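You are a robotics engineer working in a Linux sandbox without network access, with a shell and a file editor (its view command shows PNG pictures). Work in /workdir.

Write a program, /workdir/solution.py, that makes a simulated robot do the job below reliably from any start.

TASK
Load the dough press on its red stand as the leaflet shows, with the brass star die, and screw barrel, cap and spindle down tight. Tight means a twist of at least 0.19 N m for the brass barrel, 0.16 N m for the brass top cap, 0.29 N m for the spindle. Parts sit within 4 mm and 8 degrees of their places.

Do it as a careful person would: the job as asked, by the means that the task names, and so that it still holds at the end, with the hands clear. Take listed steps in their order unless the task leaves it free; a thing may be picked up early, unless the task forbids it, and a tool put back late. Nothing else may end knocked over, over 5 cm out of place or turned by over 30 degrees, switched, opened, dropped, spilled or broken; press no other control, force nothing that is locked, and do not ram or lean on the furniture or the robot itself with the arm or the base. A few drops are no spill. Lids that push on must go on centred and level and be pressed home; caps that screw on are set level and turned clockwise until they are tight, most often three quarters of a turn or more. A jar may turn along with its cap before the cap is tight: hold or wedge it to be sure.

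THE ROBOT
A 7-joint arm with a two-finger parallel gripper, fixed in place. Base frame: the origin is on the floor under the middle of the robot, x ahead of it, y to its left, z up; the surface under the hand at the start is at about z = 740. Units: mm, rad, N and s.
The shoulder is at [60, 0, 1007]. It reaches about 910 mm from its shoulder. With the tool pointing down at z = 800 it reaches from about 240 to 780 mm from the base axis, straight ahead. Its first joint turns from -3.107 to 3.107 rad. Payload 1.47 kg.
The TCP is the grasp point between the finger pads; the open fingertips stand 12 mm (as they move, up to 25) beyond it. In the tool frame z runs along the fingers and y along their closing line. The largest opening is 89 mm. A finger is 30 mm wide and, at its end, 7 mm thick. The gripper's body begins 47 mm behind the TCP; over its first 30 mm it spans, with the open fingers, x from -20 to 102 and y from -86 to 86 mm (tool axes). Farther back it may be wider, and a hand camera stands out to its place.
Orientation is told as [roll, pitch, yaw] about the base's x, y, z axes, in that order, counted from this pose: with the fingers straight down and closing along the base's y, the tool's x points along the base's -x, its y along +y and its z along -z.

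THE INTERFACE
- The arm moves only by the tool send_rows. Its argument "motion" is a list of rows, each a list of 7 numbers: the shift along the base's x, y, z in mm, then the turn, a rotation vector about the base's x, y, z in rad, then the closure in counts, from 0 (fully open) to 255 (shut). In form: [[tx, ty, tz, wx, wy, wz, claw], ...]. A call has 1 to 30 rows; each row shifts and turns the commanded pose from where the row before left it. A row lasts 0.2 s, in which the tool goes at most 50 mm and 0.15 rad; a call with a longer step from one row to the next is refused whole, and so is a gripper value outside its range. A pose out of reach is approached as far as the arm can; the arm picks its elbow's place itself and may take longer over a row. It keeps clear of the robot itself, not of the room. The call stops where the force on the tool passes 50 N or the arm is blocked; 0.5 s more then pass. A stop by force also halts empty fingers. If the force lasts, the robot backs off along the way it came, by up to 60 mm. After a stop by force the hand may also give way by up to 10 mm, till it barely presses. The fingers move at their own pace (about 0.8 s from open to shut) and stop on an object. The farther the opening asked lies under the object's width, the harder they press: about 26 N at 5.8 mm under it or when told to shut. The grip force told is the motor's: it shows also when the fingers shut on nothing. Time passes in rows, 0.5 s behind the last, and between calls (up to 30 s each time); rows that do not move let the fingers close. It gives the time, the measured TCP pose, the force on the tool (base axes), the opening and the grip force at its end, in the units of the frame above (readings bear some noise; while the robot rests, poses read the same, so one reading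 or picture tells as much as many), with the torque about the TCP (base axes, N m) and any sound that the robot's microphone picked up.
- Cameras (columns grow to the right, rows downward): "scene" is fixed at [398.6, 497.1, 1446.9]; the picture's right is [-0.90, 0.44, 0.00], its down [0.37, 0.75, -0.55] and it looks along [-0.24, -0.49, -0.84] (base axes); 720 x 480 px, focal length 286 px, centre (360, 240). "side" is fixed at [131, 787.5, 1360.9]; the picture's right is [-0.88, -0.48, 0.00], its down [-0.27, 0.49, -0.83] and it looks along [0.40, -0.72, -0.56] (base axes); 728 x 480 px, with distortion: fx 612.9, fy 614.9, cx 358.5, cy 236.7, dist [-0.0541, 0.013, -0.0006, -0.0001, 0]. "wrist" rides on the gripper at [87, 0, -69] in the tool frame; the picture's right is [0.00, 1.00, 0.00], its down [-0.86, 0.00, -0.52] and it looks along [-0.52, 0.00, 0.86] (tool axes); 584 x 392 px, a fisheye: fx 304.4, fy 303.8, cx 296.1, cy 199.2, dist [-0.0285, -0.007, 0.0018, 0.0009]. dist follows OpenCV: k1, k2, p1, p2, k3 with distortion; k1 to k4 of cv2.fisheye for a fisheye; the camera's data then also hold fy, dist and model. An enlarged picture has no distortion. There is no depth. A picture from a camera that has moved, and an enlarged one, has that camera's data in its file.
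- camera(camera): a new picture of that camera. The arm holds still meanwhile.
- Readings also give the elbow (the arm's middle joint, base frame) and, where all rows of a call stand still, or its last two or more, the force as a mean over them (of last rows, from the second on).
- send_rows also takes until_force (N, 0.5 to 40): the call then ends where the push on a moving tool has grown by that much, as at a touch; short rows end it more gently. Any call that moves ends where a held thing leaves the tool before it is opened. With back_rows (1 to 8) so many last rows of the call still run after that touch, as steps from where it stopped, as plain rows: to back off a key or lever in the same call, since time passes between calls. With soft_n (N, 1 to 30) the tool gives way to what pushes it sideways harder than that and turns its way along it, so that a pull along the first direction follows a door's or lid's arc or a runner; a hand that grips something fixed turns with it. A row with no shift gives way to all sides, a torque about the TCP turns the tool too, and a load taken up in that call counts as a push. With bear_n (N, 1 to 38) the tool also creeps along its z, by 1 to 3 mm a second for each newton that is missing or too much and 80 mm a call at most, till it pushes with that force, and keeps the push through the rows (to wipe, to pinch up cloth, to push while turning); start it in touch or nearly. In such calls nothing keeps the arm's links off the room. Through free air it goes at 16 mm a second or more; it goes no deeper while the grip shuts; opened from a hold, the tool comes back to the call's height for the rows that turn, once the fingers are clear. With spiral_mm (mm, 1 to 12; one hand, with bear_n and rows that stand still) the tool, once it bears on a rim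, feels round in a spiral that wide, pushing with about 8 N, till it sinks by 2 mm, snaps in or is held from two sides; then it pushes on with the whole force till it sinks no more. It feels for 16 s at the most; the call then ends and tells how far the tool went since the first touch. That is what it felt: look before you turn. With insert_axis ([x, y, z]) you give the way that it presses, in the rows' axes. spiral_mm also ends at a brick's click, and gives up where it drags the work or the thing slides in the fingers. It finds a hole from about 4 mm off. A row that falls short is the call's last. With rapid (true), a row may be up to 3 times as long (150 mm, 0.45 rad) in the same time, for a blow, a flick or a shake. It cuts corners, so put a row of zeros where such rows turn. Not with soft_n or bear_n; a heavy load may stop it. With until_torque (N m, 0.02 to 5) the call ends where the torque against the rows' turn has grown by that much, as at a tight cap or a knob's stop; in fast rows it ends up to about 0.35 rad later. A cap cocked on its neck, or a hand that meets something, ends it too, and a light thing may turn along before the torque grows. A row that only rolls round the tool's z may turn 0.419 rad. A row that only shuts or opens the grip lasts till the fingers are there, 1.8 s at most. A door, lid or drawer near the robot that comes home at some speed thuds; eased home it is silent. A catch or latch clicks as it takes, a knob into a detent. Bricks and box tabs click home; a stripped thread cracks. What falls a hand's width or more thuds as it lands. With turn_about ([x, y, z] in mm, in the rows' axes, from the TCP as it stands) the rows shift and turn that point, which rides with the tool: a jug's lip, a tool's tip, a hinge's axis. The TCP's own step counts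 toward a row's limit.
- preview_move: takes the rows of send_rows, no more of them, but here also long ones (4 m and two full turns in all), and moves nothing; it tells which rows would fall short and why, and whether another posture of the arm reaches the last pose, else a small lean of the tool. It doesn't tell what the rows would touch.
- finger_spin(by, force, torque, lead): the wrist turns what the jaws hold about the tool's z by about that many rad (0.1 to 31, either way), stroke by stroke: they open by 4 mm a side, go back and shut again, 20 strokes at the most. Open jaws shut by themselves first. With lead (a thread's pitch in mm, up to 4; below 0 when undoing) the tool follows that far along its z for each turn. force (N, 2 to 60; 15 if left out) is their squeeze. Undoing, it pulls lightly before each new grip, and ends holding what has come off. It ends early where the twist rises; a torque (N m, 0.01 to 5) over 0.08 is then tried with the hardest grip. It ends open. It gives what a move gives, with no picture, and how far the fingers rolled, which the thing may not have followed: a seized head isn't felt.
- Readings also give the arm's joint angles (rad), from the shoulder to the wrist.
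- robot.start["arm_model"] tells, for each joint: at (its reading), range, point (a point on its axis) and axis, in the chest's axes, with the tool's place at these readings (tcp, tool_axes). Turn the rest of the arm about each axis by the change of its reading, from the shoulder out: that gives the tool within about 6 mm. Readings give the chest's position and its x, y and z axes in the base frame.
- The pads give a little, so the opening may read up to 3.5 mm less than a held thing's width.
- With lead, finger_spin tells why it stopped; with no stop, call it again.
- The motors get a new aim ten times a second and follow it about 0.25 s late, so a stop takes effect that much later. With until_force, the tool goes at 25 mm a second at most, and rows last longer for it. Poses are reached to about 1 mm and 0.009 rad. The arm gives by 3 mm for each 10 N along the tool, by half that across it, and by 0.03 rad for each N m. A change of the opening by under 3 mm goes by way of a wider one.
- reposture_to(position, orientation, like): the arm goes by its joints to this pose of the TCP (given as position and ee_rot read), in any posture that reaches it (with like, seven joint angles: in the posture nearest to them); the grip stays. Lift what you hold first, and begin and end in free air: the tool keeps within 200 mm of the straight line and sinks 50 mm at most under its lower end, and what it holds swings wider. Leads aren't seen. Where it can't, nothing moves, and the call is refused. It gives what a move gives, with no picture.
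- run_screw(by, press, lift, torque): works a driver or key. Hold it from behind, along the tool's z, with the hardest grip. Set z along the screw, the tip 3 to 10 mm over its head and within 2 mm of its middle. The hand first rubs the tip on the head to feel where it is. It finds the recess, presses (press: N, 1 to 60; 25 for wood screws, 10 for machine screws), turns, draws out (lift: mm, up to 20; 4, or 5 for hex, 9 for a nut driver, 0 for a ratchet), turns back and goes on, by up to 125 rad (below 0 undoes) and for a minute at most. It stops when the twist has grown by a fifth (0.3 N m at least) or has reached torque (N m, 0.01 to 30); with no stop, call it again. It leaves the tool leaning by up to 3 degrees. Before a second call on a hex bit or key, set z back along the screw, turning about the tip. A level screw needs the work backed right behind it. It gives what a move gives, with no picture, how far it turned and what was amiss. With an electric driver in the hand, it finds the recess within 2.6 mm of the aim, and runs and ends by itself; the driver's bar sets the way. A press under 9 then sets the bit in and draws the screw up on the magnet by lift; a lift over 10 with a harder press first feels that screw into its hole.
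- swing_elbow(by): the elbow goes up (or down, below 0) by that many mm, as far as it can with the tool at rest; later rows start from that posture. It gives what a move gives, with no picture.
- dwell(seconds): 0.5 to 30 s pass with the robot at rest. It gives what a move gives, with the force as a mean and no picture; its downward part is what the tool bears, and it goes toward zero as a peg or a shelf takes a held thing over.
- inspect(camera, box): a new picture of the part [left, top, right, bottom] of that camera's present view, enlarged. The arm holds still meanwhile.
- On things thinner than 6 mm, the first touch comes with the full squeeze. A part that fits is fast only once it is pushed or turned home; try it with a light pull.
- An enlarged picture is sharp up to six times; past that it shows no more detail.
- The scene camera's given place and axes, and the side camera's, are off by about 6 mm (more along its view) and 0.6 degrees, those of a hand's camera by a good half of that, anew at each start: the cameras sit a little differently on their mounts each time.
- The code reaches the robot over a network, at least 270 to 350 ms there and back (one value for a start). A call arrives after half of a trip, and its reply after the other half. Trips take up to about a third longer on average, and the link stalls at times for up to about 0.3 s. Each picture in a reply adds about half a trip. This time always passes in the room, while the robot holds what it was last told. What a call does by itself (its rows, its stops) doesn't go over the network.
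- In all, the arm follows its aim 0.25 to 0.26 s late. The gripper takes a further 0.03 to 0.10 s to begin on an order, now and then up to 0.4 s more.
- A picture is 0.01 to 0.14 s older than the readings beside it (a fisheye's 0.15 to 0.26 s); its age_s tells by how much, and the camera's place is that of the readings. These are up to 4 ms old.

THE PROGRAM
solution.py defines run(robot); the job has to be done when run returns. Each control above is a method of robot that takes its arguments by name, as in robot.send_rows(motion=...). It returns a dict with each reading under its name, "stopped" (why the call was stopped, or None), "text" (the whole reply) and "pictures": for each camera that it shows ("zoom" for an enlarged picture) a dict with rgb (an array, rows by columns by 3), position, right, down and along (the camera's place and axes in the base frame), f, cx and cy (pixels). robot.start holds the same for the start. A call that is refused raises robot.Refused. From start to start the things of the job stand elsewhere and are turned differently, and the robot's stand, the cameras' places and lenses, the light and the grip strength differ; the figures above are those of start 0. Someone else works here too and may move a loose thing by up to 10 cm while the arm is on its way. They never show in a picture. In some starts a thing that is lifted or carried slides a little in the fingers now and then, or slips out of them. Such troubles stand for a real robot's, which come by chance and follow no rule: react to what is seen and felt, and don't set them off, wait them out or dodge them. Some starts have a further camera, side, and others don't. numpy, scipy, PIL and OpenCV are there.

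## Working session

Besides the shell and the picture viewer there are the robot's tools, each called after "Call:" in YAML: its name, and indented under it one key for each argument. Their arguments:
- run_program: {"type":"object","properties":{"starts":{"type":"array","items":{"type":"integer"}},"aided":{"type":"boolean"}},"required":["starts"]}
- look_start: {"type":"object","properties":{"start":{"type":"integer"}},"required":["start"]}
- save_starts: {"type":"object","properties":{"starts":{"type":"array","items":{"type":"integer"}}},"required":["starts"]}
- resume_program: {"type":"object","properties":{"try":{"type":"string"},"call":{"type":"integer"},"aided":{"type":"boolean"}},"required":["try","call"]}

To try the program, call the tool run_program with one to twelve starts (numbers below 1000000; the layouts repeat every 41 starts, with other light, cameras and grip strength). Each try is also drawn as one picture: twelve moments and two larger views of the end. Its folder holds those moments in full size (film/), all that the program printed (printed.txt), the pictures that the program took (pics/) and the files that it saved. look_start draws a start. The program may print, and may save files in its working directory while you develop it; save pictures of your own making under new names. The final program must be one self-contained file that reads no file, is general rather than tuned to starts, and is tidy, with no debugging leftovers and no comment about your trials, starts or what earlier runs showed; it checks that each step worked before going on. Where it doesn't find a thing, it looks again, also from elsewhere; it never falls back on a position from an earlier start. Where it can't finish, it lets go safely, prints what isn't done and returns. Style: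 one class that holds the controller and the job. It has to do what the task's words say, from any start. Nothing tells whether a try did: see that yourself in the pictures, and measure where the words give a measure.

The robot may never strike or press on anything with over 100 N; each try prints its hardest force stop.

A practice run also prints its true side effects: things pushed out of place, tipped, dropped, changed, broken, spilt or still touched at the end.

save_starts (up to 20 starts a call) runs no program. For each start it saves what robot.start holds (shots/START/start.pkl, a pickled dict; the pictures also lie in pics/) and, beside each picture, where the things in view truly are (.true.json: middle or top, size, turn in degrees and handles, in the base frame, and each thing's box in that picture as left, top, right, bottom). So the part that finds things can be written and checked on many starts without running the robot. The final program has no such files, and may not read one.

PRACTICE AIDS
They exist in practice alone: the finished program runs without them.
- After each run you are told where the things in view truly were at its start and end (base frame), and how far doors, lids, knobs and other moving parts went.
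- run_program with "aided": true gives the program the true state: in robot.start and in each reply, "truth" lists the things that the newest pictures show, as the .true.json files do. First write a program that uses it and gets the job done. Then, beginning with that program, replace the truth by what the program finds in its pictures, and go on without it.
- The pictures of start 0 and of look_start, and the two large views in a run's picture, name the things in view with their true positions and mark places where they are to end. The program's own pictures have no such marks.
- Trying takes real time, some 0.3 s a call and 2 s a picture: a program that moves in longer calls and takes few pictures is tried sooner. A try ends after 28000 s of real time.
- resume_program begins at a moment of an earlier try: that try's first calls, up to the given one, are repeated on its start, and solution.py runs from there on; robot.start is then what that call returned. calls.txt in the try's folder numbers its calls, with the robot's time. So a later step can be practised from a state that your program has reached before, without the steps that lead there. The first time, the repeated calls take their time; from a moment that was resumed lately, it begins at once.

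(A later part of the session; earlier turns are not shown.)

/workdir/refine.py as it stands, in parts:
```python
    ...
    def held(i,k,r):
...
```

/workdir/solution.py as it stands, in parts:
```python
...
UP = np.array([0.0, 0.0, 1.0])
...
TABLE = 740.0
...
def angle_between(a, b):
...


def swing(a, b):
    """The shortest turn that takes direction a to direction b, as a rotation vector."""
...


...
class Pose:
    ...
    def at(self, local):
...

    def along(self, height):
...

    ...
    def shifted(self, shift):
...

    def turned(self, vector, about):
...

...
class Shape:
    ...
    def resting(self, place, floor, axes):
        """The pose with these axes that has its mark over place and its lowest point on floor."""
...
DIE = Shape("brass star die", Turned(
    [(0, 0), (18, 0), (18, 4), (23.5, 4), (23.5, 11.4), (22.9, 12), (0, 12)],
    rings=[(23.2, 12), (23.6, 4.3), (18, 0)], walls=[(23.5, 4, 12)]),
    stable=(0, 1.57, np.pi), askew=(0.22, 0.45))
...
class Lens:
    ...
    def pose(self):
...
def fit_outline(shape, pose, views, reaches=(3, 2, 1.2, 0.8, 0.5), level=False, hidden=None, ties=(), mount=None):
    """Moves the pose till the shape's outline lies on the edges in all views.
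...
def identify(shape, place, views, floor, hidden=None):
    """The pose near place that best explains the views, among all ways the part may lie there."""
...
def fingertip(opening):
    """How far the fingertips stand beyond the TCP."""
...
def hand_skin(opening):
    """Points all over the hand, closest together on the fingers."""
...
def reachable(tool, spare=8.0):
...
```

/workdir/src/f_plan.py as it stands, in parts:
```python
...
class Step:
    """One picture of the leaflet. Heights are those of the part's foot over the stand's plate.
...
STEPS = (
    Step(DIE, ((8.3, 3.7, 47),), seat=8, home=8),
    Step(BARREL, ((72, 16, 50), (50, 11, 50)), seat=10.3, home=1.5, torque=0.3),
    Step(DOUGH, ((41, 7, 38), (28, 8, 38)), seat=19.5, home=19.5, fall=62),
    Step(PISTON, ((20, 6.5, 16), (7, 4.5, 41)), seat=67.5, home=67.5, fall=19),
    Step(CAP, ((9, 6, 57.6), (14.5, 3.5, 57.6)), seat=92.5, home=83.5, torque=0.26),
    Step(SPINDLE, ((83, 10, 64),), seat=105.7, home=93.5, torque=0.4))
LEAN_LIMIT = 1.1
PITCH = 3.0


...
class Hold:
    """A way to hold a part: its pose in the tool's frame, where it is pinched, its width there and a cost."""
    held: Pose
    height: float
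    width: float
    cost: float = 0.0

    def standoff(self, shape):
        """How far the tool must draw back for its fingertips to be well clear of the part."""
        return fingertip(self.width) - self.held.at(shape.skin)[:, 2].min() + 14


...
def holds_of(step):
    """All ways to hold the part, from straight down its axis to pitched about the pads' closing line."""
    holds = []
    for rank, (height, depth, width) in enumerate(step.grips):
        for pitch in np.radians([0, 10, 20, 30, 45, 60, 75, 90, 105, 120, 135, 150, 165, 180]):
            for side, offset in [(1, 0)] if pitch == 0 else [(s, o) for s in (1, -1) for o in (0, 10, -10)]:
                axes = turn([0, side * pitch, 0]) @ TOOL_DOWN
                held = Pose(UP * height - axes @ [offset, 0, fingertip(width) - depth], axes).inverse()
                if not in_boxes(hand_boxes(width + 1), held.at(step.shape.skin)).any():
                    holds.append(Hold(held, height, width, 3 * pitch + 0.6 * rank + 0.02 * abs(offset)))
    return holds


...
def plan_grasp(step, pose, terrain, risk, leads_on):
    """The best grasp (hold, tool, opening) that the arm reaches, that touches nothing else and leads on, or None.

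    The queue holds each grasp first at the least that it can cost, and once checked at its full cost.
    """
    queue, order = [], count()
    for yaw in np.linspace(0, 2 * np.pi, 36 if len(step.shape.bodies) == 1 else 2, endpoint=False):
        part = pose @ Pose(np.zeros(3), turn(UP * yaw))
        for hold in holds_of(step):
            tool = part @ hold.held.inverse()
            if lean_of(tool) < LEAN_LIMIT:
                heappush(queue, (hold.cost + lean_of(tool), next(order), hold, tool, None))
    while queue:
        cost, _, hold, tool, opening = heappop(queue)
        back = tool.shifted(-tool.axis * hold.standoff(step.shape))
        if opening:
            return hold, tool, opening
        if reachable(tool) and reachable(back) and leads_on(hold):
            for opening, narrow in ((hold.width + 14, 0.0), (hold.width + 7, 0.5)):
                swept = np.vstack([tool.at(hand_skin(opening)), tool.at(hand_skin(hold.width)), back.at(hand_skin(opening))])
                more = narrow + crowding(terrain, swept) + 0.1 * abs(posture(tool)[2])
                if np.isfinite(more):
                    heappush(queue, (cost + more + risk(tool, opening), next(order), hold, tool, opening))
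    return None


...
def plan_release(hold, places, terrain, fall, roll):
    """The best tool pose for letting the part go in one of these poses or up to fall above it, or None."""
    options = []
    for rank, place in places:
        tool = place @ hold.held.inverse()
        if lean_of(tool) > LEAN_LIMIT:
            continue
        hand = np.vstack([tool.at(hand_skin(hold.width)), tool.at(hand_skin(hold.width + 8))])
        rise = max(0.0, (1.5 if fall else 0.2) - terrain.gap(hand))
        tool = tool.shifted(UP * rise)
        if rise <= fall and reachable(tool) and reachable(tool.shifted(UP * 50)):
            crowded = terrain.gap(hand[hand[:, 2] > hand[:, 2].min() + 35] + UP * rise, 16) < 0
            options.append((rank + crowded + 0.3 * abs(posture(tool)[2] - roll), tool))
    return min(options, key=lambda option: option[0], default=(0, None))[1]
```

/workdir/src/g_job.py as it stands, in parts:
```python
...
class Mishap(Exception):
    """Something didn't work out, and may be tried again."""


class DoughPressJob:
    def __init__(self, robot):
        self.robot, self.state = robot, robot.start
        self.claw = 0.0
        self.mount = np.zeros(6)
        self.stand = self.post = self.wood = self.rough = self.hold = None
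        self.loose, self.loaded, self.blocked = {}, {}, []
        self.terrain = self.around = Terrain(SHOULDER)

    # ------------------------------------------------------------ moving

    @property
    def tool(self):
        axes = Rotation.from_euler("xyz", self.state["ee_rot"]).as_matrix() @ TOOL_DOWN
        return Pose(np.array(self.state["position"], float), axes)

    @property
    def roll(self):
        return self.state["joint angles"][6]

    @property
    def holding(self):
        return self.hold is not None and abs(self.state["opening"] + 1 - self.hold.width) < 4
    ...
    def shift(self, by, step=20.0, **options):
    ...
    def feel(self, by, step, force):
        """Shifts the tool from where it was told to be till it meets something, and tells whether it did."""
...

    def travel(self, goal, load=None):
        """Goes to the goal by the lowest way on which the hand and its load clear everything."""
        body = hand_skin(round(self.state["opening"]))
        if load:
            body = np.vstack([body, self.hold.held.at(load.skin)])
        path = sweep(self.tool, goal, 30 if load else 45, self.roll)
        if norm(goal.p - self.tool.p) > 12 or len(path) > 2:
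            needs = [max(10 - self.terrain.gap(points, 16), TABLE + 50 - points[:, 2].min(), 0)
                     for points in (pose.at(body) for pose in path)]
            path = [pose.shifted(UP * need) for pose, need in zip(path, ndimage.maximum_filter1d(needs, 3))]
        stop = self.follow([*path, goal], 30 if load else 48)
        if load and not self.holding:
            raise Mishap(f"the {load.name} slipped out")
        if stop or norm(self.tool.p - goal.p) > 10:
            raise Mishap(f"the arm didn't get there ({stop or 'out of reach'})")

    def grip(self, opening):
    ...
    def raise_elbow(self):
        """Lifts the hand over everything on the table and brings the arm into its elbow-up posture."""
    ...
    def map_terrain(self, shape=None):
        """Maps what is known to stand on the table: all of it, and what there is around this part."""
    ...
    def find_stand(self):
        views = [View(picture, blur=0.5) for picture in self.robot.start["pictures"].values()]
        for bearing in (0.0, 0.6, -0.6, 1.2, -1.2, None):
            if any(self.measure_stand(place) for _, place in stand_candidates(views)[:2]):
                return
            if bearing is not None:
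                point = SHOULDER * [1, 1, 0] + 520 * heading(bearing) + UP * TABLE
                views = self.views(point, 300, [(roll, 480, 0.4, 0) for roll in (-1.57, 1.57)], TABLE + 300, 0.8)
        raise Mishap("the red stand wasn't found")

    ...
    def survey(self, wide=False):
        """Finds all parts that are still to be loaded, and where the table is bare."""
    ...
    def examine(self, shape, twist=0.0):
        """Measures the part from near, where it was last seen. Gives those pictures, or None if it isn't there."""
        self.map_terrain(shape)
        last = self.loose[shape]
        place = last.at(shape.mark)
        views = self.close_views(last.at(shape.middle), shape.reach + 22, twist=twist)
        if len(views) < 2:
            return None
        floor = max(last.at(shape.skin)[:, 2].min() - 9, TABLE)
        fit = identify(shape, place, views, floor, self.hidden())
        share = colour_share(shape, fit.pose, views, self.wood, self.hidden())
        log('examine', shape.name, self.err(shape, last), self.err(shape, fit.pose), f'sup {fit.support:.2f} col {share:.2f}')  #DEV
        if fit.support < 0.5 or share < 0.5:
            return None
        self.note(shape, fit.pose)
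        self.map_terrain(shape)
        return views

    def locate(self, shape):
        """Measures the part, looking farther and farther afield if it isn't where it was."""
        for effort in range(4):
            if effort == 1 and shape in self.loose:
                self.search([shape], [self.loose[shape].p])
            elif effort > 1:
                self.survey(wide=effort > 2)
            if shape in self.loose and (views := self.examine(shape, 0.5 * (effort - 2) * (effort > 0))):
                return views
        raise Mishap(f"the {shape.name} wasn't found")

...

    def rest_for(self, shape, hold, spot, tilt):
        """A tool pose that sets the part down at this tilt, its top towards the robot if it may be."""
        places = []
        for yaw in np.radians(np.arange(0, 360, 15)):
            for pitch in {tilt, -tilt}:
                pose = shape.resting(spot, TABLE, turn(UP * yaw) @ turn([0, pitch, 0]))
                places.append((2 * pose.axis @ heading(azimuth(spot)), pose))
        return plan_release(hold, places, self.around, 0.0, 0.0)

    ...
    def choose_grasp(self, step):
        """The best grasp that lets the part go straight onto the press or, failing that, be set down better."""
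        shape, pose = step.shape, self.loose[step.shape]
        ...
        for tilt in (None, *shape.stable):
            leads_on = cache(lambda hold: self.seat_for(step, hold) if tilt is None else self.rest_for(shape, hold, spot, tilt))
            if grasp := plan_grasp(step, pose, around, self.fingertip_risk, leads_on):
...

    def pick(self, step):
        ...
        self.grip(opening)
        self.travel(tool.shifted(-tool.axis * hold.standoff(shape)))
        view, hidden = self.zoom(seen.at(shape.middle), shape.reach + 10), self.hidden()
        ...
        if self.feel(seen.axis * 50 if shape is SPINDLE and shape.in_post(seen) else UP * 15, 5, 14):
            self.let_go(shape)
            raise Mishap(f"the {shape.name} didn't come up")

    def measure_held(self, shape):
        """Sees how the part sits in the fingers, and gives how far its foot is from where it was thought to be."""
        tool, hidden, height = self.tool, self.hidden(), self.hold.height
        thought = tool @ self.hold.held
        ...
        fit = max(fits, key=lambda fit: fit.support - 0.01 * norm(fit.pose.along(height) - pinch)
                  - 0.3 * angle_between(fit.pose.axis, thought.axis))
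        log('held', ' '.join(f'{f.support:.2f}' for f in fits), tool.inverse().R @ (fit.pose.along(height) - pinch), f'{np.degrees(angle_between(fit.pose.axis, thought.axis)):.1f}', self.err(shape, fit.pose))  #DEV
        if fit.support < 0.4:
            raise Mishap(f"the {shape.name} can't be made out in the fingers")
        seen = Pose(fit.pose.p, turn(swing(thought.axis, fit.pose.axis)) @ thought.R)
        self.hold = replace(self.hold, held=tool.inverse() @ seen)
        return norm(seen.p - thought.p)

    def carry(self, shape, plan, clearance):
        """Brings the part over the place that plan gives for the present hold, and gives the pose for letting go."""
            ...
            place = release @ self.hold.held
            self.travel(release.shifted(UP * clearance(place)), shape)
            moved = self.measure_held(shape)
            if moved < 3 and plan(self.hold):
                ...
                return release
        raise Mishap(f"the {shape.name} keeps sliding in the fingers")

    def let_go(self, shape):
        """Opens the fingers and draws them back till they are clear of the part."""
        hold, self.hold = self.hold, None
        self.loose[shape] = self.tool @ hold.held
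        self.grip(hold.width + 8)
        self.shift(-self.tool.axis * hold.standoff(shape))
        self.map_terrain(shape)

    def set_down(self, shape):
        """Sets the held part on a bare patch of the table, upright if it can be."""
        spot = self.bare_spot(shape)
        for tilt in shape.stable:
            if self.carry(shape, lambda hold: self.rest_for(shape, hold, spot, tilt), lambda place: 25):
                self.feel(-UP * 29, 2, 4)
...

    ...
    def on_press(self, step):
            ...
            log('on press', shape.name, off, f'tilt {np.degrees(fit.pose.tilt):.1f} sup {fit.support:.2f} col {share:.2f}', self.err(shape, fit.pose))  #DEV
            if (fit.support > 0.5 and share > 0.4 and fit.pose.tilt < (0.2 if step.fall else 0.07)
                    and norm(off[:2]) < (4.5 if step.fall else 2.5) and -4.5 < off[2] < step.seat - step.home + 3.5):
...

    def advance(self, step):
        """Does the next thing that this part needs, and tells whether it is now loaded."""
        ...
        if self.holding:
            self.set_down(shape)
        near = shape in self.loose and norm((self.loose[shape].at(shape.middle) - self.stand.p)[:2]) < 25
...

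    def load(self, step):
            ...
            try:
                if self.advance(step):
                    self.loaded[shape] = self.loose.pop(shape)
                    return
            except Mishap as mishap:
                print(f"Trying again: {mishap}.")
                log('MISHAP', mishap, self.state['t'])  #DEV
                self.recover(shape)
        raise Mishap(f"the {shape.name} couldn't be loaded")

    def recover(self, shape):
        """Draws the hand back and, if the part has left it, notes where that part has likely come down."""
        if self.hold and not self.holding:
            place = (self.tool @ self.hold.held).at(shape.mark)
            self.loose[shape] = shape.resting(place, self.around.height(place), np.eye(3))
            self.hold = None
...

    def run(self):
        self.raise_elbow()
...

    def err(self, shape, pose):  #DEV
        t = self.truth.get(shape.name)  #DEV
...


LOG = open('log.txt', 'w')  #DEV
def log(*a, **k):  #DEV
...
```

View /workdir/start0/pics/000_side.png

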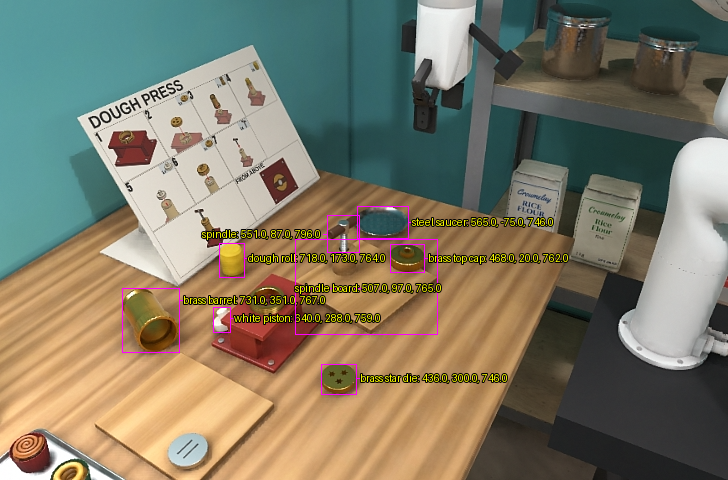

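```bash
cd /workdir && cat > mk.sh <<'EOF'
#!/bin/bash
# ./mk.sh = dev build, ./mk.sh final = stripped build
cd /workdir
if [ "$1" = final ]; then cat src/[a-g]_*.py | grep -v '#DEV' | cat -s > /tmp/s.py; python - <<'P'
import re
t=open('/tmp/s.py').read()
t=re.sub(r'\n\n(?=(class |def |@|# -----))', '\n\n\n', t)
t=re.sub(r'(# -{20,}[^\n]*\n)\n\n', r'\1\n', t)
open('/workdir/solution.py','w').write(t)
P
else cat src/[a-g]_*.py > solution.py; fi
python -c "import solution"; rm -f log.txt; wc -l solution.py
EOF
python - <<'EOF'
import re
p='/workdir/src/f_plan.py'; t=open(p).read()
t=t.replace('''    """A way to hold a part: its pose in the tool's frame, where it is pinched, its width there and a cost."""
    held: Pose''','''    """A way to hold a part: its pose in the tool's frame, where it is pinched, its width there and a cost."""
    shape: Shape
    held: Pose''')
t=t.replace('''    def standoff(self, shape):
        """How far the tool must draw back for its fingertips to be well clear of the part."""
        return fingertip(self.width) - self.held.at(shape.skin)[:, 2].min() + 14''','''    @property
    def standoff(self):
        """How far the tool must draw back for its fingertips to be well clear of the part."""
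        return fingertip(self.width) - self.held.at(self.shape.skin)[:, 2].min() + 14''')
t=t.replace("holds.append(Hold(held, height,","holds.append(Hold(step.shape, held, height,")
t=t.replace("hold.standoff(step.shape)","hold.standoff")
t=t.replace("if rise <= fall and reachable(tool)","if rise <= fall + 2.5 and reachable(tool)")
t=t.replace("Step(DIE, ((8.3, 3.7, 47),)","Step(DIE, ((8.6, 3.4, 47),)")
open(p,'w').write(t)

p='/workdir/src/g_job.py'; t=open(p).read()
t=t.replace('''    """Something didn't work out, and may be tried again."""
''','''    """Something didn't work out, and may be tried again."""


class Failure(Exception):
    """The job can't go on."""
''')
t=t.replace("hold.standoff(shape)","hold.standoff").replace("hold.standoff(step.shape)","hold.standoff")
t=t.replace('''    def travel(self, goal, load=None):
        """Goes to the goal by the lowest way on which the hand and its load clear everything."""
        body = hand_skin(round(self.state["opening"]))
        if load:
            body = np.vstack([body, self.hold.held.at(load.skin)])''','''    def travel(self, goal):
        """Goes to the goal by the lowest way on which the hand and its load clear everything."""
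        body, load = hand_skin(round(self.state["opening"])), self.hold
        if load:
            body = np.vstack([body, load.held.at(load.shape.skin)])''')
t=t.replace('''raise Mishap(f"the {load.name} slipped out")''','''raise Mishap(f"the {load.shape.name} slipped out")''')
t=t.replace('raise Mishap("the red stand wasn\'t found")','raise Failure("the red stand wasn\'t found")')
t=t.replace('''        raise Mishap(f"the {shape.name} wasn't found")''','''        raise Failure(f"the {shape.name} wasn't found")''')
t=t.replace('''        fit = identify(shape, place, views, floor, self.hidden())
''','''        fit = identify(shape, place, views, floor, self.hidden())
        if fit.pose.tilt < SLIGHT_TILT:
            level = fit.pose.turned(swing(fit.pose.axis, UP), fit.pose.at(shape.middle))
            fit = fit_outline(shape, level, views, (1.2, 0.8, 0.5), level=True, hidden=self.hidden())
''')
t=t.replace('''    def measure_held(self, shape):
        """Sees how the part sits in the fingers, and gives how far its foot is from where it was thought to be."""
        tool, hidden, height = self.tool, self.hidden(), self.hold.height''','''    def measure_held(self):
        """Sees how the part sits in the fingers, and gives how far its foot is from where it was thought to be."""
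        tool, hidden, shape, height = self.tool, self.hidden(), self.hold.shape, self.hold.height''')
t=t.replace('''                  - 0.3 * angle_between(fit.pose.axis, thought.axis))
''','''                  - 0.3 * angle_between(fit.pose.axis, thought.axis))
        log('held free', f'{fit.support:.2f} {np.degrees(angle_between(fit.pose.axis, thought.axis)):.1f}', end=' ')  #DEV
        if angle_between(fit.pose.axis, thought.axis) < SLIGHT_TILT:
            level = fit.pose.turned(swing(fit.pose.axis, thought.axis), fit.pose.along(height))
            fit = fit_outline(shape, level, [view], (1.2, 0.8, 0.5), level=True, hidden=hidden, ties=ties[:1])
            log(f'level {fit.support:.2f}', end=' ')  #DEV
''')
t=t.replace("def carry(self, shape, plan, clearance):","def carry(self, plan, clearance):")
t=t.replace('''self.travel(release.shifted(UP * clearance(place)), shape)
            moved = self.measure_held(shape)''','''self.travel(release.shifted(UP * clearance(place)))
            moved = self.measure_held()''')
t=t.replace('''raise Mishap(f"the {shape.name} keeps sliding in the fingers")''','''raise Mishap(f"the {self.hold.shape.name} keeps sliding in the fingers")''')
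t=t.replace('''    def let_go(self, shape):''','''    def let_go(self):''').replace("self.let_go(shape)","self.let_go()")
t=t.replace('''        self.loose[shape] = self.tool @ hold.held
        self.grip(hold.width + 8)
        self.shift(-self.tool.axis * hold.standoff)
        self.map_terrain(shape)''','''        self.loose[hold.shape] = self.tool @ hold.held
        self.grip(hold.width + 8)
        self.shift(-self.tool.axis * hold.standoff)
        self.map_terrain(hold.shape)''')
t=t.replace('''    def set_down(self, shape):
        """Sets the held part on a bare patch of the table, upright if it can be."""
        spot''','''    def set_down(self):
        """Sets the held part on a bare patch of the table, upright if it can be."""
        shape = self.hold.shape
        spot''')
t=t.replace("self.carry(shape, lambda","self.carry(lambda").replace("self.set_down(shape)","self.set_down()")
t=t.replace("def rest_for(self, shape, hold, spot, tilt):","def rest_for(self, hold, spot, tilt):").replace("pose = shape.resting(spot, TABLE,","pose = hold.shape.resting(spot, TABLE,").replace("self.rest_for(shape, hold,","self.rest_for(hold,")
t=t.replace("if (fit.support > 0.5 and share > 0.4 and fit.pose.tilt","if (fit.support > (0.5 if share > 0.4 else 0.75) and fit.pose.tilt")
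t=t.replace('''raise Mishap(f"the {shape.name} couldn't be loaded")''','''raise Failure(f"the {shape.name} couldn't be loaded")''')
t=t.replace("self.recover(shape)","self.recover()")
t=t.replace('''    def recover(self, shape):''','''    def recover(self):''').replace('''        if self.hold and not self.holding:
            place = (self.tool''','''        if self.hold and not self.holding:
            shape = self.hold.shape
            place = (self.tool''')
a=t.index("    def run(self):"); b=t.index("    def err(self")
t=t[:a]+'''    def stand_clear(self):
        """Puts down whatever the hand still holds, and lifts the hand off the work."""
        if self.holding:
            try:
                self.set_down()
            except Mishap:
                self.feel(UP * (TABLE - self.tool.p[2]), 4, 4)
                self.let_go()
        self.shift(UP * max(TABLE + 260 - self.tool.p[2], 0), 45)

    def run(self):
        try:
            self.raise_elbow()
            self.find_stand()
            self.survey()
            for step in STEPS:
                self.load(step)
            print("The press is loaded and screwed tight.")
        except (Failure, Mishap, self.robot.Refused) as trouble:
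            left = ", ".join(step.shape.name for step in STEPS if step.shape not in self.loaded)
            print(f"Stopped, as {trouble}. Not done: {left}.")
        self.stand_clear()

'''+t[b:]
t=t.replace('''            except Mishap as mishap:''','''            except (Mishap, self.robot.Refused) as mishap:''')
t=t.replace('''                if self.advance(step):
''','''                if self.advance(step):
                    log('LOADED', shape.name, self.state['t'], f'cpu {time.process_time():.0f} wall {time.time() - T0:.0f}')  #DEV
''')
t=t.replace("LOG = open('log.txt', 'w')  #DEV","import time; T0 = time.time(); LOG = open('log.txt', 'w')  #DEV")
open(p,'w').write(t)
p='/workdir/src/f_plan.py'; t=open(p).read()
t=t.replace("LEAN_LIMIT = 1.1\n","LEAN_LIMIT = 1.1\nSLIGHT_TILT = 0.05\n")
open(p,'w').write(t)
EOF
./mk.sh; grep -n "shape" src/g_job.py | sed -n 1,5p; python -m pyflakes solution.py 2>&1 | head
```

```text
1505 solution.py
72:            body = np.vstack([body, load.held.at(load.shape.skin)])
80:            raise Mishap(f"the {load.shape.name} slipped out")
140:    def map_terrain(self, shape=None):
142:        clouds = [pose.at(other.skin) for other, pose in (self.loose | self.loaded).items() if other is not shape]
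146:        if shape in self.loose:
python3.13: No module named pyflakes
```

Call:
run_program:
  starts: [0,1,2]
  aided: true

```text
start 0: the program ran to its end; ended at 883 s after 309 calls; force stops 0; side effects: none; picture: runs/024_start0/film.png
truly, at the start (base frame, mm): brass star die middle [436.0, 300.0, 746.0], turned 157.0 degrees; dough roll middle [718.0, 173.0, 764.0], turned -61.0 degrees; white piston middle [640.0, 288.0, 759.0], turned 49.0 degrees; brass barrel middle [731.0, 351.0, 767.0], turned -116.0 degrees; brass top cap middle [468.0, 20.0, 762.0], turned -176.0 degrees; spindle middle [551.0, 87.0, 796.0], turned -102.0 degrees; spindle board middle [507.0, 97.0, 765.0], turned -102.0 degrees; steel saucer middle [565.0, -75.0, 746.0], turned 90.0 degrees
truly, at the end (base frame, mm): brass star die middle [571.0, 270.0, 816.0], turned 146.0 degrees; dough roll middle [571.0, 270.0, 846.0], turned -41.0 degrees; white piston middle [570.0, 270.0, 883.0], turned 56.0 degrees; brass barrel middle [570.0, 270.0, 851.0], turned -97.0 degrees; brass top cap middle [570.0, 270.0, 899.0], turned -134.0 degrees; spindle middle [570.0, 270.0, 942.0], turned 20.0 degrees; spindle board middle [507.0, 97.0, 765.0], turned -102.0 degrees; die board middle [575.0, 448.0, 745.0], turned -94.0 degrees; steel ribbon die middle [527.0, 493.0, 755.0], turned -94.0 degrees; press leaflet middle [860.0, 39.0, 873.0], turned -91.0 degrees
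The press is loaded and screwed tight.

start 1: the program ran to its end; ended at 828 s after 289 calls; force stops 0; side effects: none; picture: runs/024_start1/film.png
truly, at the start (base frame, mm): brass star die middle [430.0, 121.0, 746.0], turned -96.0 degrees; dough roll middle [416.0, -276.0, 764.0], turned 174.0 degrees; white piston middle [660.0, 43.0, 753.0], turned 157.0 degrees; brass barrel middle [364.0, -34.0, 787.0], turned 75.0 degrees; brass top cap middle [549.0, -380.0, 760.0], turned 103.0 degrees; spindle middle [638.0, -134.0, 796.0], turned -79.0 degrees; die board middle [545.0, 185.0, 745.0], turned -90.0 degrees; spindle board middle [594.0, -142.0, 765.0], turned -79.0 degrees; steel ribbon die middle [495.0, 227.0, 755.0], turned -90.0 degrees; orange laddu middle [490.0, 340.0, 763.0], turned -176.0 degrees; press leaflet middle [842.0, -80.0, 873.0], turned -95.0 degrees; cup of fried rings middle [563.0, 340.0, 760.0], turned -35.0 degrees; steel saucer middle [529.0, -318.0, 746.0], turned 91.0 degrees; cup of fried coils middle [636.0, 340.0, 760.0], turned 106.0 degrees
truly, at the end (base frame, mm): brass star die middle [519.0, 19.0, 816.0], turned -115.0 degrees; dough roll middle [520.0, 20.0, 846.0], turned -132.0 degrees; white piston middle [520.0, 20.0, 883.0], turned 162.0 degrees; brass barrel middle [520.0, 20.0, 851.0], turned 16.0 degrees; brass top cap middle [520.0, 20.0, 899.0], turned 170.0 degrees; spindle middle [520.0, 20.0, 942.0], turned -7.0 degrees; spindle board middle [594.0, -142.0, 765.0], turned -79.0 degrees; die board middle [545.0, 185.0, 745.0], turned -90.0 degrees; steel ribbon die middle [495.0, 227.0, 755.0], turned -90.0 degrees; press leaflet middle [842.0, -80.0, 873.0], turned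 -95.0 degrees
The press is loaded and screwed tight.

start 2: the program ran to its end; ended at 861 s after 308 calls; force stops 0; side effects: none; picture: runs/024_start2/film.png
truly, at the start (base frame, mm): brass star die middle [656.0, 13.0, 746.0], turned 22.0 degrees; dough roll middle [360.0, -264.0, 764.0], turned 154.0 degrees; white piston middle [745.0, -210.0, 753.0], turned -55.0 degrees; brass barrel middle [867.0, -129.0, 792.0], turned -161.0 degrees; brass top cap middle [546.0, -91.0, 752.0], turned -113.0 degrees; spindle middle [581.0, -372.0, 796.0], turned -128.0 degrees
truly, at the end (base frame, mm): brass star die middle [629.0, -177.0, 816.0], turned 26.0 degrees; dough roll middle [629.0, -179.0, 846.0], turned -153.0 degrees; white piston middle [629.0, -176.0, 883.0], turned -46.0 degrees; brass barrel middle [629.0, -177.0, 851.0], turned -132.0 degrees; brass top cap middle [629.0, -177.0, 899.0], turned -109.0 degrees; spindle middle [629.0, -177.0, 942.0], turned -59.0 degrees; press leaflet middle [775.0, -421.0, 873.0], turned -133.0 degrees; die board middle [763.0, -78.0, 745.0], turned -135.0 degrees; spindle board middle [546.0, -344.0, 765.0], turned -128.0 degrees; steel ribbon die middle [758.0, -13.0, 755.0], turned -135.0 degrees
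Trying again: the dough roll slipped out.
The press is loaded and screwed tight.
```

```bash
cd /workdir; for s in 0 1 2; do echo "=== $s"; cut -c1-170 runs/024_start$s/log.txt; echo; done
```

```text
=== 0
neck [569.75 269.59 801.94] 0.998918890953064 [-1.52  1.18 -4.86  0.   -0.    0.  ]
examine brass star die [0.1 -0.5 0.1 t1/0] [0.1 -0.3 -0.2 t0/0] sup 0.99 col 0.99
grasp hold 0.00 lean 0.00 open 61 via None crowd 0.0 risk 0.22 [404.99   0.57  -0.03]
pregrasp [0.1 0.1 0.8 t0/0] 0.98 [0.0 -0.4 0.2 t0/0] 0.99
gripped 46.5 [-0.43  0.65 -1.04] [-0.2, 0.0, -0.5] [ 0.83  0.37 -0.15  2.2   0.1   0.56 -0.1 ]
held free 1.00 2.0 level 0.99 held 0.94 1.00 1.00 0.94 [0.09 0.39 0.15] 0.0 [-0.2 -0.6 -0.3 t0/0]
set on short 0.4 [0.56 0.02 8.39] True [-0.7, -0.3, 0.2] 46.5
on press brass star die [ 0.63  0.25 -0.41] tilt 0.8 sup 0.99 col 0.95 [-0.6 -0.2 -0.5 t1/0]
LOADED brass star die 161.0 cpu 35 wall 125
examine brass barrel [-0.4 0.0 0.1 t93/94] [-0.2 -0.1 -0.8 t92/94] sup 0.66 col 0.99
grasp hold 5.50 lean 0.29 open 64 via 1.63 crowd 0.0 risk 0.66 [628.9    0.81   1.02]
pregrasp [-0.4 -0.2 0.9 t92/94] 0.72 [-0.5 -0.0 0.0 t92/94] 0.69
gripped 49.3 [ 0.71  0.17 -0.44] [-1.0, -0.6, 1.4] [ 0.62  1.18 -0.31  0.89  0.26  0.82  0.88]
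held free 0.71 7.5 held 0.39 0.71 0.63 0.71 [ 0.11 -0.44  2.7 ] 7.5 [-0.8 -0.3 0.7 t86/86]
held free 0.71 0.1 level 0.71 held 0.70 0.71 0.64 0.58 [-0.16 -0.19 -0.48] 0.1 [-0.5 -0.7 0.9 t93/93]
examine brass barrel [-0.9 -2.3 0.3 t94/94] [0.0 -0.6 -0.2 t92/94] sup 0.67 col 0.95
grasp hold 2.56 lean 0.88 open 64 via None crowd 0.0 risk 0.00 [252.31   0.88   2.23]
pregrasp [-0.3 -0.3 0.5 t92/94] 0.67 [0.0 -0.6 -0.2 t92/94] 0.72
gripped 49.2 [0.25 0.1  1.18] [0.3, 0.0, -1.6] [ 0.38  0.12  0.74  2.75 -1.5   0.95  2.3 ]
held free 0.63 0.3 level 0.56 held 0.37 0.62 0.45 0.63 [0.73 0.25 9.09] 0.0 [1.8 3.5 -2.4 t0/5]
held free 0.69 1.8 level 0.52 held 0.69 0.38 0.42 0.69 [ 0.26  0.07 -1.25] 0.1 [0.6 2.1 -1.8 t0/5]
set on short 0.3 [-0.19  0.13 10.61] True [0.9, 0.7, -2.4] 48.3
on press brass barrel [-0.02  0.1   9.67] tilt 0.1 sup 1.00 col 0.86 [-0.3 -0.3 0.1 t0/0]
spin 19.042 the twist at the wrist rose to the torque asked for 
on press brass barrel [-0.13  0.17  0.23] tilt 0.1 sup 0.99 col 0.85 [-0.4 -0.2 -0.3 t0/0]
LOADED brass barrel 382.1 cpu 46 wall 254
examine dough roll [-0.5 0.2 0.9 t0/0] [-0.7 0.1 -0.2 t0/0] sup 0.84 col 1.00
grasp hold 0.00 lean 0.00 open 52 via None crowd 0.0 risk 0.00 [604.9    1.07  -0.45]
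pregrasp [-1.3 -0.7 -1.2 t0/0] 0.95 [-0.7 -0.1 -0.3 t0/0] 0.91
gripped 36.8 [0.24 0.89 0.27] [-1.0, 0.4, 0.9] [ 0.37  0.94 -0.19  1.13  0.17  1.09 -0.53]
held free 0.91 0.7 level 0.92 held 0.91 0.91 0.90 0.91 [-0.43  0.2   0.33] 0.0 [-0.0 -1.2 -0.3 t0/0]
set on short -0.0 [ 0.23 -0.57 62.97] False [0.0, 0.3, -0.8] 36.8
on press dough roll [ 0.77  0.88 -1.41] tilt 2.0 sup 0.91 col 0.53 [-0.5 0.5 -2.0 t2/0]
LOADED dough roll 438.3 cpu 49 wall 284
examine white piston [-0.6 -0.9 0.3 t22/21] [-0.2 -0.8 -0.2 t23/21] sup 0.92 col 1.00
grasp hold 1.25 lean 0.20 open 30 via None crowd 0.3 risk 0.00 [623.89   1.31  -2.18]
pregrasp [-0.3 -0.9 -0.2 t23/21] 0.93 [-0.2 -0.9 -0.4 t23/21] 0.92
gripped 16.1 [-0.32  0.83  1.07] [0.5, 0.2, 1.0] [ 0.37  1.05  0.24  0.95 -0.34  1.33 -2.09]
held free 0.91 2.2 level 0.86 held 0.91 0.90 0.91 0.91 [-1.31  0.13 -0.58] 0.0 [-0.7 0.3 -0.2 t0/4]
set on short 13.1 [-0.29  0.37 92.1 ] True [-0.8, 0.1, -0.7] 15.6
spiral short -4.7 [-1.02  0.54 74.29] None
on press white piston [ 0.01  0.12 -1.56] tilt 1.6 sup 0.98 col 1.00 [-0.2 -0.3 -2.1 t2/0]
LOADED white piston 509.9 cpu 52 wall 332
examine brass top cap [0.0 -0.5 1.5 t1/0] [0.0 -0.3 0.2 t0/0] sup 0.99 col 0.99
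grasp hold 0.00 lean 0.00 open 71.6 via None crowd 0.0 risk 0.00 [332.82   0.49   0.14]
pregrasp [0.2 -0.4 0.5 t0/0] 0.99 [0.0 -0.4 0.3 t0/0] 0.99
gripped 57.4 [ 0.37 -0.25  0.58] [-1.5, 1.2, 2.2] [ 0.44  0.18 -0.37  2.48  0.14  0.49  0.04]
held free 0.97 0.5 level 0.95 held 0.97 0.97 0.96 0.96 [ 0.05  0.49 -0.13] 0.0 [0.3 -0.3 0.2 t0/0]
set on short 0.6 [-0.15  0.   93.09] True [1.1, 0.8, -1.8] 57.0
on press brass top cap [0.11 0.05 8.55] tilt 0.1 sup 0.96 col 0.97 [-0.1 -0.4 -0.5 t0/0]
spin 18.605 the twist at the wrist rose to the torque asked for 
on press brass top cap [-0.04  0.18  0.12] tilt 0.3 sup 0.96 col 0.96 [-0.3 -0.2 0.1 t0/0]
LOADED brass top cap 658.2 cpu 55 wall 427
examine spindle [-0.1 0.0 0.3 t1/0] [-0.2 -0.1 -0.3 t0/0] sup 0.79 col 0.71
grasp hold 0.00 lean 0.00 open 78 via None crowd 0.0 risk 0.00 [430.56   0.79   0.38]
pregrasp [0.0 -0.3 0.2 t0/0] 0.88 [-0.2 -0.2 -0.2 t0/0] 0.85
gripped 63.9 [ 0.3  -0.32  0.21] [-1.2, -0.2, 2.1] [ 0.17  0.26  0.01  2.09 -0.01  0.79  0.39]
held free 0.93 0.7 level 0.73 held 0.93 0.92 0.73 0.63 [ 0.28 -1.26 -0.11] 0.0 [-0.3 -0.7 -0.4 t0/1]
set on short 0.2 [ -0.41  -0.53 105.9 ] True [-0.8, -0.7, -0.3] 63.9
thread 4.5 rise 0.0 [4.8, 4.8, -3.75] [  1.49   0.46 103.8 ]
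on press spindle [ 0.04 -0.15  9.75] tilt 0.4 sup 0.84 col 0.71 [-0.2 -0.6 0.2 t0/0]
  0.89:0.11   0.94:0.09   0.99:0.14   1.03:0.12   1.08:0.19   1.13:0.17   1.18:0.20   1.23:0.22   1.28:0.24   1.33:0.23   1.38:0.30   1.42:0.28   1.47:0.28   1.52:0.33   
LOADED spindle 880.2 cpu 59 wall 578

=== 1
neck [519.7   20.28 802.5 ] 0.9481374621391296 [-0.68  1.11 -2.15 -0.01  0.   -0.  ]
examine brass star die [0.4 -0.0 -0.5 t0/0] [0.1 0.3 0.4 t0/0] sup 0.98 col 0.99
grasp hold 0.00 lean 0.00 open 61 via None crowd 0.0 risk 0.08 [313.58   0.46   0.3 ]
pregrasp [0.1 0.1 0.5 t0/0] 1.00 [0.0 0.2 0.4 t0/0] 1.00
gripped 46.5 [-0.64  1.2   0.81] [-1.0, -0.3, 2.7] [ 1.06  0.19 -0.7   2.54  0.27  0.47  0.11]
held free 0.99 2.1 level 0.98 held 0.97 0.99 0.98 0.99 [-0.35 -0.47  0.14] 0.0 [-0.9 0.7 0.2 t0/0]
set on short -0.1 [ 0.24 -0.13  7.9 ] True [0.5, 0.7, 0.4] 46.5
on press brass star die [ 0.75 -0.29 -0.34] tilt 1.4 sup 1.00 col 0.97 [-0.6 -0.0 0.2 t1/0]
LOADED brass star die 166.0 cpu 35 wall 134
examine brass barrel [-0.1 0.3 0.9 t0/0] [-0.1 0.5 0.6 t0/0] sup 0.93 col 0.97
grasp hold 0.00 lean 0.00 open 64 via None crowd 0.0 risk 0.00 [237.35   0.61   0.08]
pregrasp [-0.1 0.8 0.6 t0/0] 0.95 [-0.1 0.6 0.5 t0/0] 0.96
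gripped 49.3 [-0.68 -0.11  0.65] [-0.4, -1.6, -0.6] [ 0.85 -0.5  -1.05  2.77 -0.67  0.75  0.57]
held free 0.53 16.4 held 0.20 0.37 0.53 0.45 [-1.1  -0.26 12.58] 16.4 [-1.1 1.2 4.7 t16/13]
held free 0.76 3.4 held 0.51 0.76 0.66 0.39 [-1.11  0.13  4.65] 3.4 [-0.2 0.1 -0.7 t3/3]
held free 0.92 0.0 level 0.93 held 0.92 0.92 0.75 0.92 [ 0.31  0.   -0.71] 0.0 [0.0 0.5 0.3 t0/0]
set on short 12.4 [ 0.23  0.82 22.66] True [0.5, -0.3, -4.2] 48.8
spiral short 1.0 [-0.3   0.21 11.24] stopped in row 2: it sank and bears again, or is held from two sides; the commanded pose is now the measured one
on press brass barrel [0.14 0.12 9.79] tilt 0.1 sup 0.99 col 0.83 [-0.2 0.4 0.8 t0/0]
spin 19.6 the twist at the wrist rose to the torque asked for 
on press brass barrel [0.33 0.35 0.31] tilt 0.1 sup 0.99 col 0.79 [0.0 0.6 0.3 t0/0]
LOADED brass barrel 332.7 cpu 40 wall 229
examine dough roll [-0.5 0.8 1.5 t0/0] [-0.2 0.8 0.2 t0/0] sup 0.87 col 1.00
grasp hold 0.00 lean 0.00 open 52 via None crowd 0.0 risk 0.00 [375.84   0.61   0.03]
pregrasp [-1.1 1.4 -0.8 t0/0] 0.98 [-0.4 0.9 0.3 t0/0] 0.95
gripped 36.5 [ 0.12 -1.45 -0.73] [-0.3, -0.3, -0.4] [ 0.14  0.32 -0.79  2.3   0.37  0.65 -0.24]
held free 0.89 0.8 level 0.87 held 0.47 0.89 0.45 0.88 [-0.1  -0.46  4.8 ] 0.0 [-1.3 0.1 -0.1 t0/0]
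held free 0.86 0.8 level 0.89 held 0.86 0.86 0.86 0.85 [ 0.02  0.25 -0.23] 0.0 [-1.1 -0.3 -0.3 t0/0]
set on short 1.2 [-0.31  0.1  60.48] False [0.4, 0.0, -1.0] 36.5
on press dough roll [ 0.62 -0.3  -1.4 ] tilt 1.4 sup 0.89 col 0.44 [0.3 -0.0 -1.4 t1/0]
LOADED dough roll 395.8 cpu 42 wall 268
examine white piston [-0.1 0.3 0.0 t1/0] [-0.3 0.6 0.1 t0/0] sup 0.87 col 1.00
grasp hold 0.72 lean 0.17 open 23 via None crowd 0.0 risk 0.35 [554.39   1.04   2.51]
pregrasp [0.6 1.5 -1.1 t0/0] 0.87 [-0.2 0.7 0.3 t0/0] 0.88
gripped 15.6 [ 0.12 -0.41  0.43] [0.4, -0.8, 0.4] [ 0.52  0.83 -0.56  1.49  0.34  1.07  2.24]
held free 1.00 2.0 level 0.75 held 1.00 0.98 0.98 0.85 [-0.37  0.17 -0.47] 0.0 [0.5 0.7 0.8 t0/0]
set on short 0.6 [ 0.37 -0.17 82.14] False [0.0, 0.3, -0.3] 15.6
on press white piston [-0.02 -0.17 -1.41] tilt 2.0 sup 0.97 col 0.99 [-0.3 0.1 -1.4 t2/0]
LOADED white piston 455.9 cpu 46 wall 300
examine brass top cap [0.3 -0.4 -0.7 t16/15] [0.3 0.1 -0.2 t16/15] sup 0.96 col 0.98
grasp hold 0.00 lean 0.27 open 71.6 via None crowd 0.0 risk 0.00 [605.03   1.28   1.08]
pregrasp [0.4 0.4 -0.1 t16/15] 0.92 [0.4 0.1 0.0 t16/15] 0.95
gripped 57.8 [0.83 0.91 1.12] [-0.2, 0.3, 0.5] [-0.21  1.22 -1.02  1.09  1.02  1.57  0.74]
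held free 0.92 1.1 level 0.87 held 0.92 0.92 0.92 0.92 [-0.2   0.06 -0.29] 0.0 [0.1 -0.1 0.6 t0/0]
set on short 0.6 [-0.23  0.38 93.07] True [-0.2, -0.6, -0.5] 57.8
on press brass top cap [0.26 0.12 9.15] tilt 0.1 sup 0.95 col 0.97 [-0.0 0.4 0.6 t0/0]
spin 18.954 the twist at the wrist rose to the torque asked for 
on press brass top cap [0.07 0.12 0.16] tilt 0.2 sup 0.95 col 0.95 [-0.2 0.4 0.7 t0/0]
LOADED brass top cap 604.8 cpu 49 wall 390
examine spindle [0.0 0.2 0.3 t1/0] [-0.1 0.5 -0.1 t0/0] sup 0.77 col 0.74
grasp hold 0.00 lean 0.00 open 78 via None crowd 0.0 risk 0.00 [523.77   0.94  -0.41]
pregrasp [-0.5 0.6 0.3 t0/0] 0.87 [-0.2 0.7 0.7 t0/0] 0.76
gripped 64.2 [0.29 0.51 0.5 ] [-0.4, -0.3, 0.7] [ 0.25  0.62 -0.58  1.65  0.39  1.   -0.66]
held free 0.92 0.9 level 0.76 held 0.92 0.91 0.70 0.72 [0.17 0.3  0.44] 0.0 [-0.2 -0.5 0.1 t0/1]
set on short -0.2 [  0.31  -0.24 105.5 ] True [-0.1, 0.4, -0.2] 64.2
thread 4.5 rise 0.1 [2.13, 0.6, -6.59] [  0.7   0.3 103.6]
on press spindle [ 0.16  0.57 10.31] tilt 0.3 sup 0.78 col 0.73 [-0.1 0.9 1.3 t0/0]
  0.98:0.12   1.03:0.17   1.08:0.16   1.13:0.13   1.18:0.18   1.23:0.21   1.28:0.25   1.32:0.20   1.38:0.26   1.43:0.27   1.48:0.28   1.52:0.30   1.57:0.33   1.62:0.37   
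LOADED spindle 825.8 cpu 54 wall 544

=== 2
neck [ 629.09 -177.38  803.03] 1.0 [-0.88 -0.19  2.9   0.    0.   -0.  ]
examine brass star die [-0.4 -0.7 1.5 t0/0] [-0.0 -0.9 0.7 t0/0] sup 0.99 col 0.99
grasp hold 0.00 lean 0.00 open 61 via None crowd 0.0 risk 0.01 [520.18   0.79  -0.17]
pregrasp [0.3 -0.7 1.5 t0/0] 1.00 [0.0 -0.8 1.1 t0/0] 0.99
gripped 46.8 [ 0.48 -0.59 -0.75] [-0.1, 0.2, 0.2] [ 0.64  0.86 -0.77  1.65  0.71  0.94 -0.58]
held free 0.98 1.7 level 0.98 held 0.95 0.98 0.98 0.98 [ 0.31  0.29 -0.4 ] 0.1 [0.3 -0.0 1.2 t0/0]
set on short 0.6 [0.5  0.29 8.56] True [-0.1, 1.0, 0.2] 46.8
on press brass star die [ 0.33  0.12 -0.07] tilt 1.1 sup 1.00 col 0.96 [0.4 -0.3 1.0 t1/0]
LOADED brass star die 160.8 cpu 35 wall 125
examine brass barrel [-0.5 -0.3 1.3 t13/13] [-0.4 -0.7 -0.3 t13/13] sup 0.66 col 0.99
grasp hold 2.36 lean 0.59 open 64 via None crowd 0.0 risk 0.00 [617.99   0.44   0.08]
pregrasp [-0.1 -0.5 1.1 t13/13] 0.99 [-0.3 -0.7 1.1 t13/13] 0.96
gripped 48.7 [0.52 0.38 0.02] [0.2, 0.6, 0.7] [ 0.2   1.25 -0.77  0.94  1.1   0.67 -0.33]
held free 0.99 2.1 level 1.00 held 0.99 0.57 0.12 0.99 [-0.38  0.42 -1.01] 0.0 [-0.7 -0.4 1.1 t0/1]
set on short 0.9 [-0.49  0.35 11.2 ] True [-0.9, 0.3, -4.1] 48.7
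on press brass barrel [-0.09  0.    9.02] tilt 0.0 sup 0.99 col 0.87 [0.0 -0.4 0.6 t0/0]
spin 18.954 the twist at the wrist rose to the torque asked for 
on press brass barrel [ 0.02 -0.08  0.58] tilt 0.1 sup 0.99 col 0.84 [0.1 -0.5 1.1 t0/0]
LOADED brass barrel 317.6 cpu 39 wall 206
examine dough roll [0.2 -0.3 2.8 t0/0] [0.4 -0.4 0.8 t0/0] sup 0.87 col 1.00
grasp hold 0.00 lean 0.00 open 52 via None crowd 0.0 risk 0.00 [326.5    0.56  -0.03]
pregrasp [-0.3 -0.0 0.2 t0/0] 0.97 [0.2 -0.3 0.8 t0/0] 0.97
gripped 37.1 [-0.21 -0.75 -0.09] [-0.4, -0.5, 0.3] [-0.51  0.08 -0.21  2.5   0.03  0.56 -0.06]
MISHAP the dough roll slipped out 347.8
examine dough roll [43.4 -15.2 5.0 t0/90] [43.1 -17.2 2.5 t90/90] sup 0.33 col 0.02
examine dough roll [-0.7 -0.9 1.0 t91/90] [-0.4 -0.7 0.4 t91/90] sup 0.86 col 1.00
grasp hold 1.57 lean 1.06 open 52 via None crowd 0.0 risk 0.00 [395.97   1.17  -2.68]
pregrasp [-0.5 -0.6 -1.0 t91/90] 0.92 [-0.6 -0.7 -0.1 t91/90] 0.81
gripped 37.4 [ 0.12 -0.23  0.16] [-0.4, -0.6, -0.3] [-0.81  0.54 -0.27  2.21  1.28  1.29 -2.75]
held free 0.50 21.2 held 0.26 0.45 0.42 0.50 [-1.25 -0.72  1.2 ] 21.2 [-4.6 2.3 2.0 t21/179]
held free 0.55 6.2 held 0.50 0.55 0.55 0.50 [-2.57  0.06  0.41] 6.2 [-2.6 2.0 3.3 t6/160]
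set on short 9.9 [-0.94  0.67 74.79] True [-2.5, 1.9, 0.6] 37.3
spiral short -2.6 [-1.35  0.67 63.22] stopped in row 2: it sank and bears again, or is held from two sides; the commanded pose is now the measured one
on press dough roll [-0.12 -2.2  -1.1 ] tilt 1.1 sup 0.86 col 0.65 [-0.0 -0.6 -0.6 t1/180]
LOADED dough roll 444.1 cpu 45 wall 276
examine white piston [-0.7 -0.7 1.1 t1/0] [-0.0 -0.6 0.3 t0/0] sup 0.89 col 1.00
grasp hold 0.72 lean 0.17 open 30 via None crowd 0.3 risk 1.14 [614.5    0.94  -0.82]
pregrasp [-0.1 -0.9 0.8 t0/0] 0.89 [-0.1 -0.9 0.8 t0/0] 0.90
gripped 15.8 [-0.02  0.81  0.79] [-0.1, 0.3, 0.1] [-0.31  1.02 -0.02  1.05  0.16  0.94 -0.82]
held free 0.87 2.2 level 0.76 held 0.77 0.87 0.87 0.73 [-0.32  0.34 -0.05] 0.0 [-0.7 -1.2 1.1 t0/1]
set on short -0.8 [-0.16  0.17 80.52] False [0.1, -0.6, 0.1] 15.8
on press white piston [ 0.69  0.81 -1.42] tilt 1.9 sup 0.97 col 0.99 [-0.2 -0.6 -0.9 t2/0]
LOADED white piston 495.4 cpu 48 wall 309
examine brass top cap [-0.5 -0.5 2.5 t1/0] [-0.4 -0.6 1.0 t0/0] sup 0.98 col 0.99
grasp hold 0.00 lean 0.00 open 71.6 via None crowd 0.0 risk 0.13 [418.18   0.59  -0.15]
pregrasp [-0.2 -0.5 1.7 t0/0] 0.97 [-0.4 -0.5 1.3 t0/0] 0.98
gripped 58.1 [-0.18  0.43 -0.38] [0.4, -0.4, 0.5] [ 0.06  0.42 -0.24  2.15  0.17  0.59 -0.27]
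held free 0.95 0.6 level 0.96 held 0.94 0.94 0.95 0.94 [ 0.3   0.69 -0.68] 0.0 [-0.5 -1.1 0.9 t0/0]
set on short 1.0 [-0.12 -0.26 93.51] True [0.1, -0.9, -2.1] 58.1
on press brass top cap [0.17 0.09 9.02] tilt 0.1 sup 0.96 col 0.97 [0.3 -0.3 0.1 t0/0]
spin 18.588 the twist at the wrist rose to the torque asked for 
on press brass top cap [ 0.21 -0.1   0.06] tilt 0.2 sup 0.97 col 0.96 [0.3 -0.5 0.1 t0/0]
LOADED brass top cap 642.3 cpu 51 wall 390
examine spindle [0.2 -1.6 1.0 t2/0] [0.3 -0.8 0.2 t0/0] sup 0.80 col 0.72
grasp hold 0.00 lean 0.00 open 78 via None crowd 0.0 risk 0.00 [571.08   1.05   0.04]
pregrasp [0.7 -0.9 1.3 t0/0] 0.88 [0.5 -0.7 0.9 t0/0] 0.84
gripped 63.9 [ 0.09 -0.24 -0.16] [0.1, -0.3, -0.1] [-0.39  0.73 -0.33  1.39  0.24  1.06 -0.1 ]
held free 0.92 0.5 level 0.86 held 0.92 0.92 0.57 0.73 [-0.5  -0.39 -0.54] 0.0 [-0.4 -0.3 1.0 t0/1]
set on short 0.5 [ -0.41   0.35 106.21] True [-1.3, -0.2, 0.0] 63.9
thread 4.5 rise 0.0 [-0.06, 0.12, -8.65] [  0.36   0.07 104.01]
on press spindle [-0.02 -0.38 10.14] tilt 0.5 sup 0.86 col 0.67 [0.1 -0.8 0.7 t1/0]
  1.44:0.14   1.48:0.11   1.53:0.15   1.58:0.12   1.63:0.12   1.67:0.14   1.72:0.16   1.77:0.19   1.82:0.19   1.86:0.21   1.91:0.22   1.96:0.21   2.01:0.22   2.05:0.23   
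LOADED spindle 858.3 cpu 56 wall 528
```

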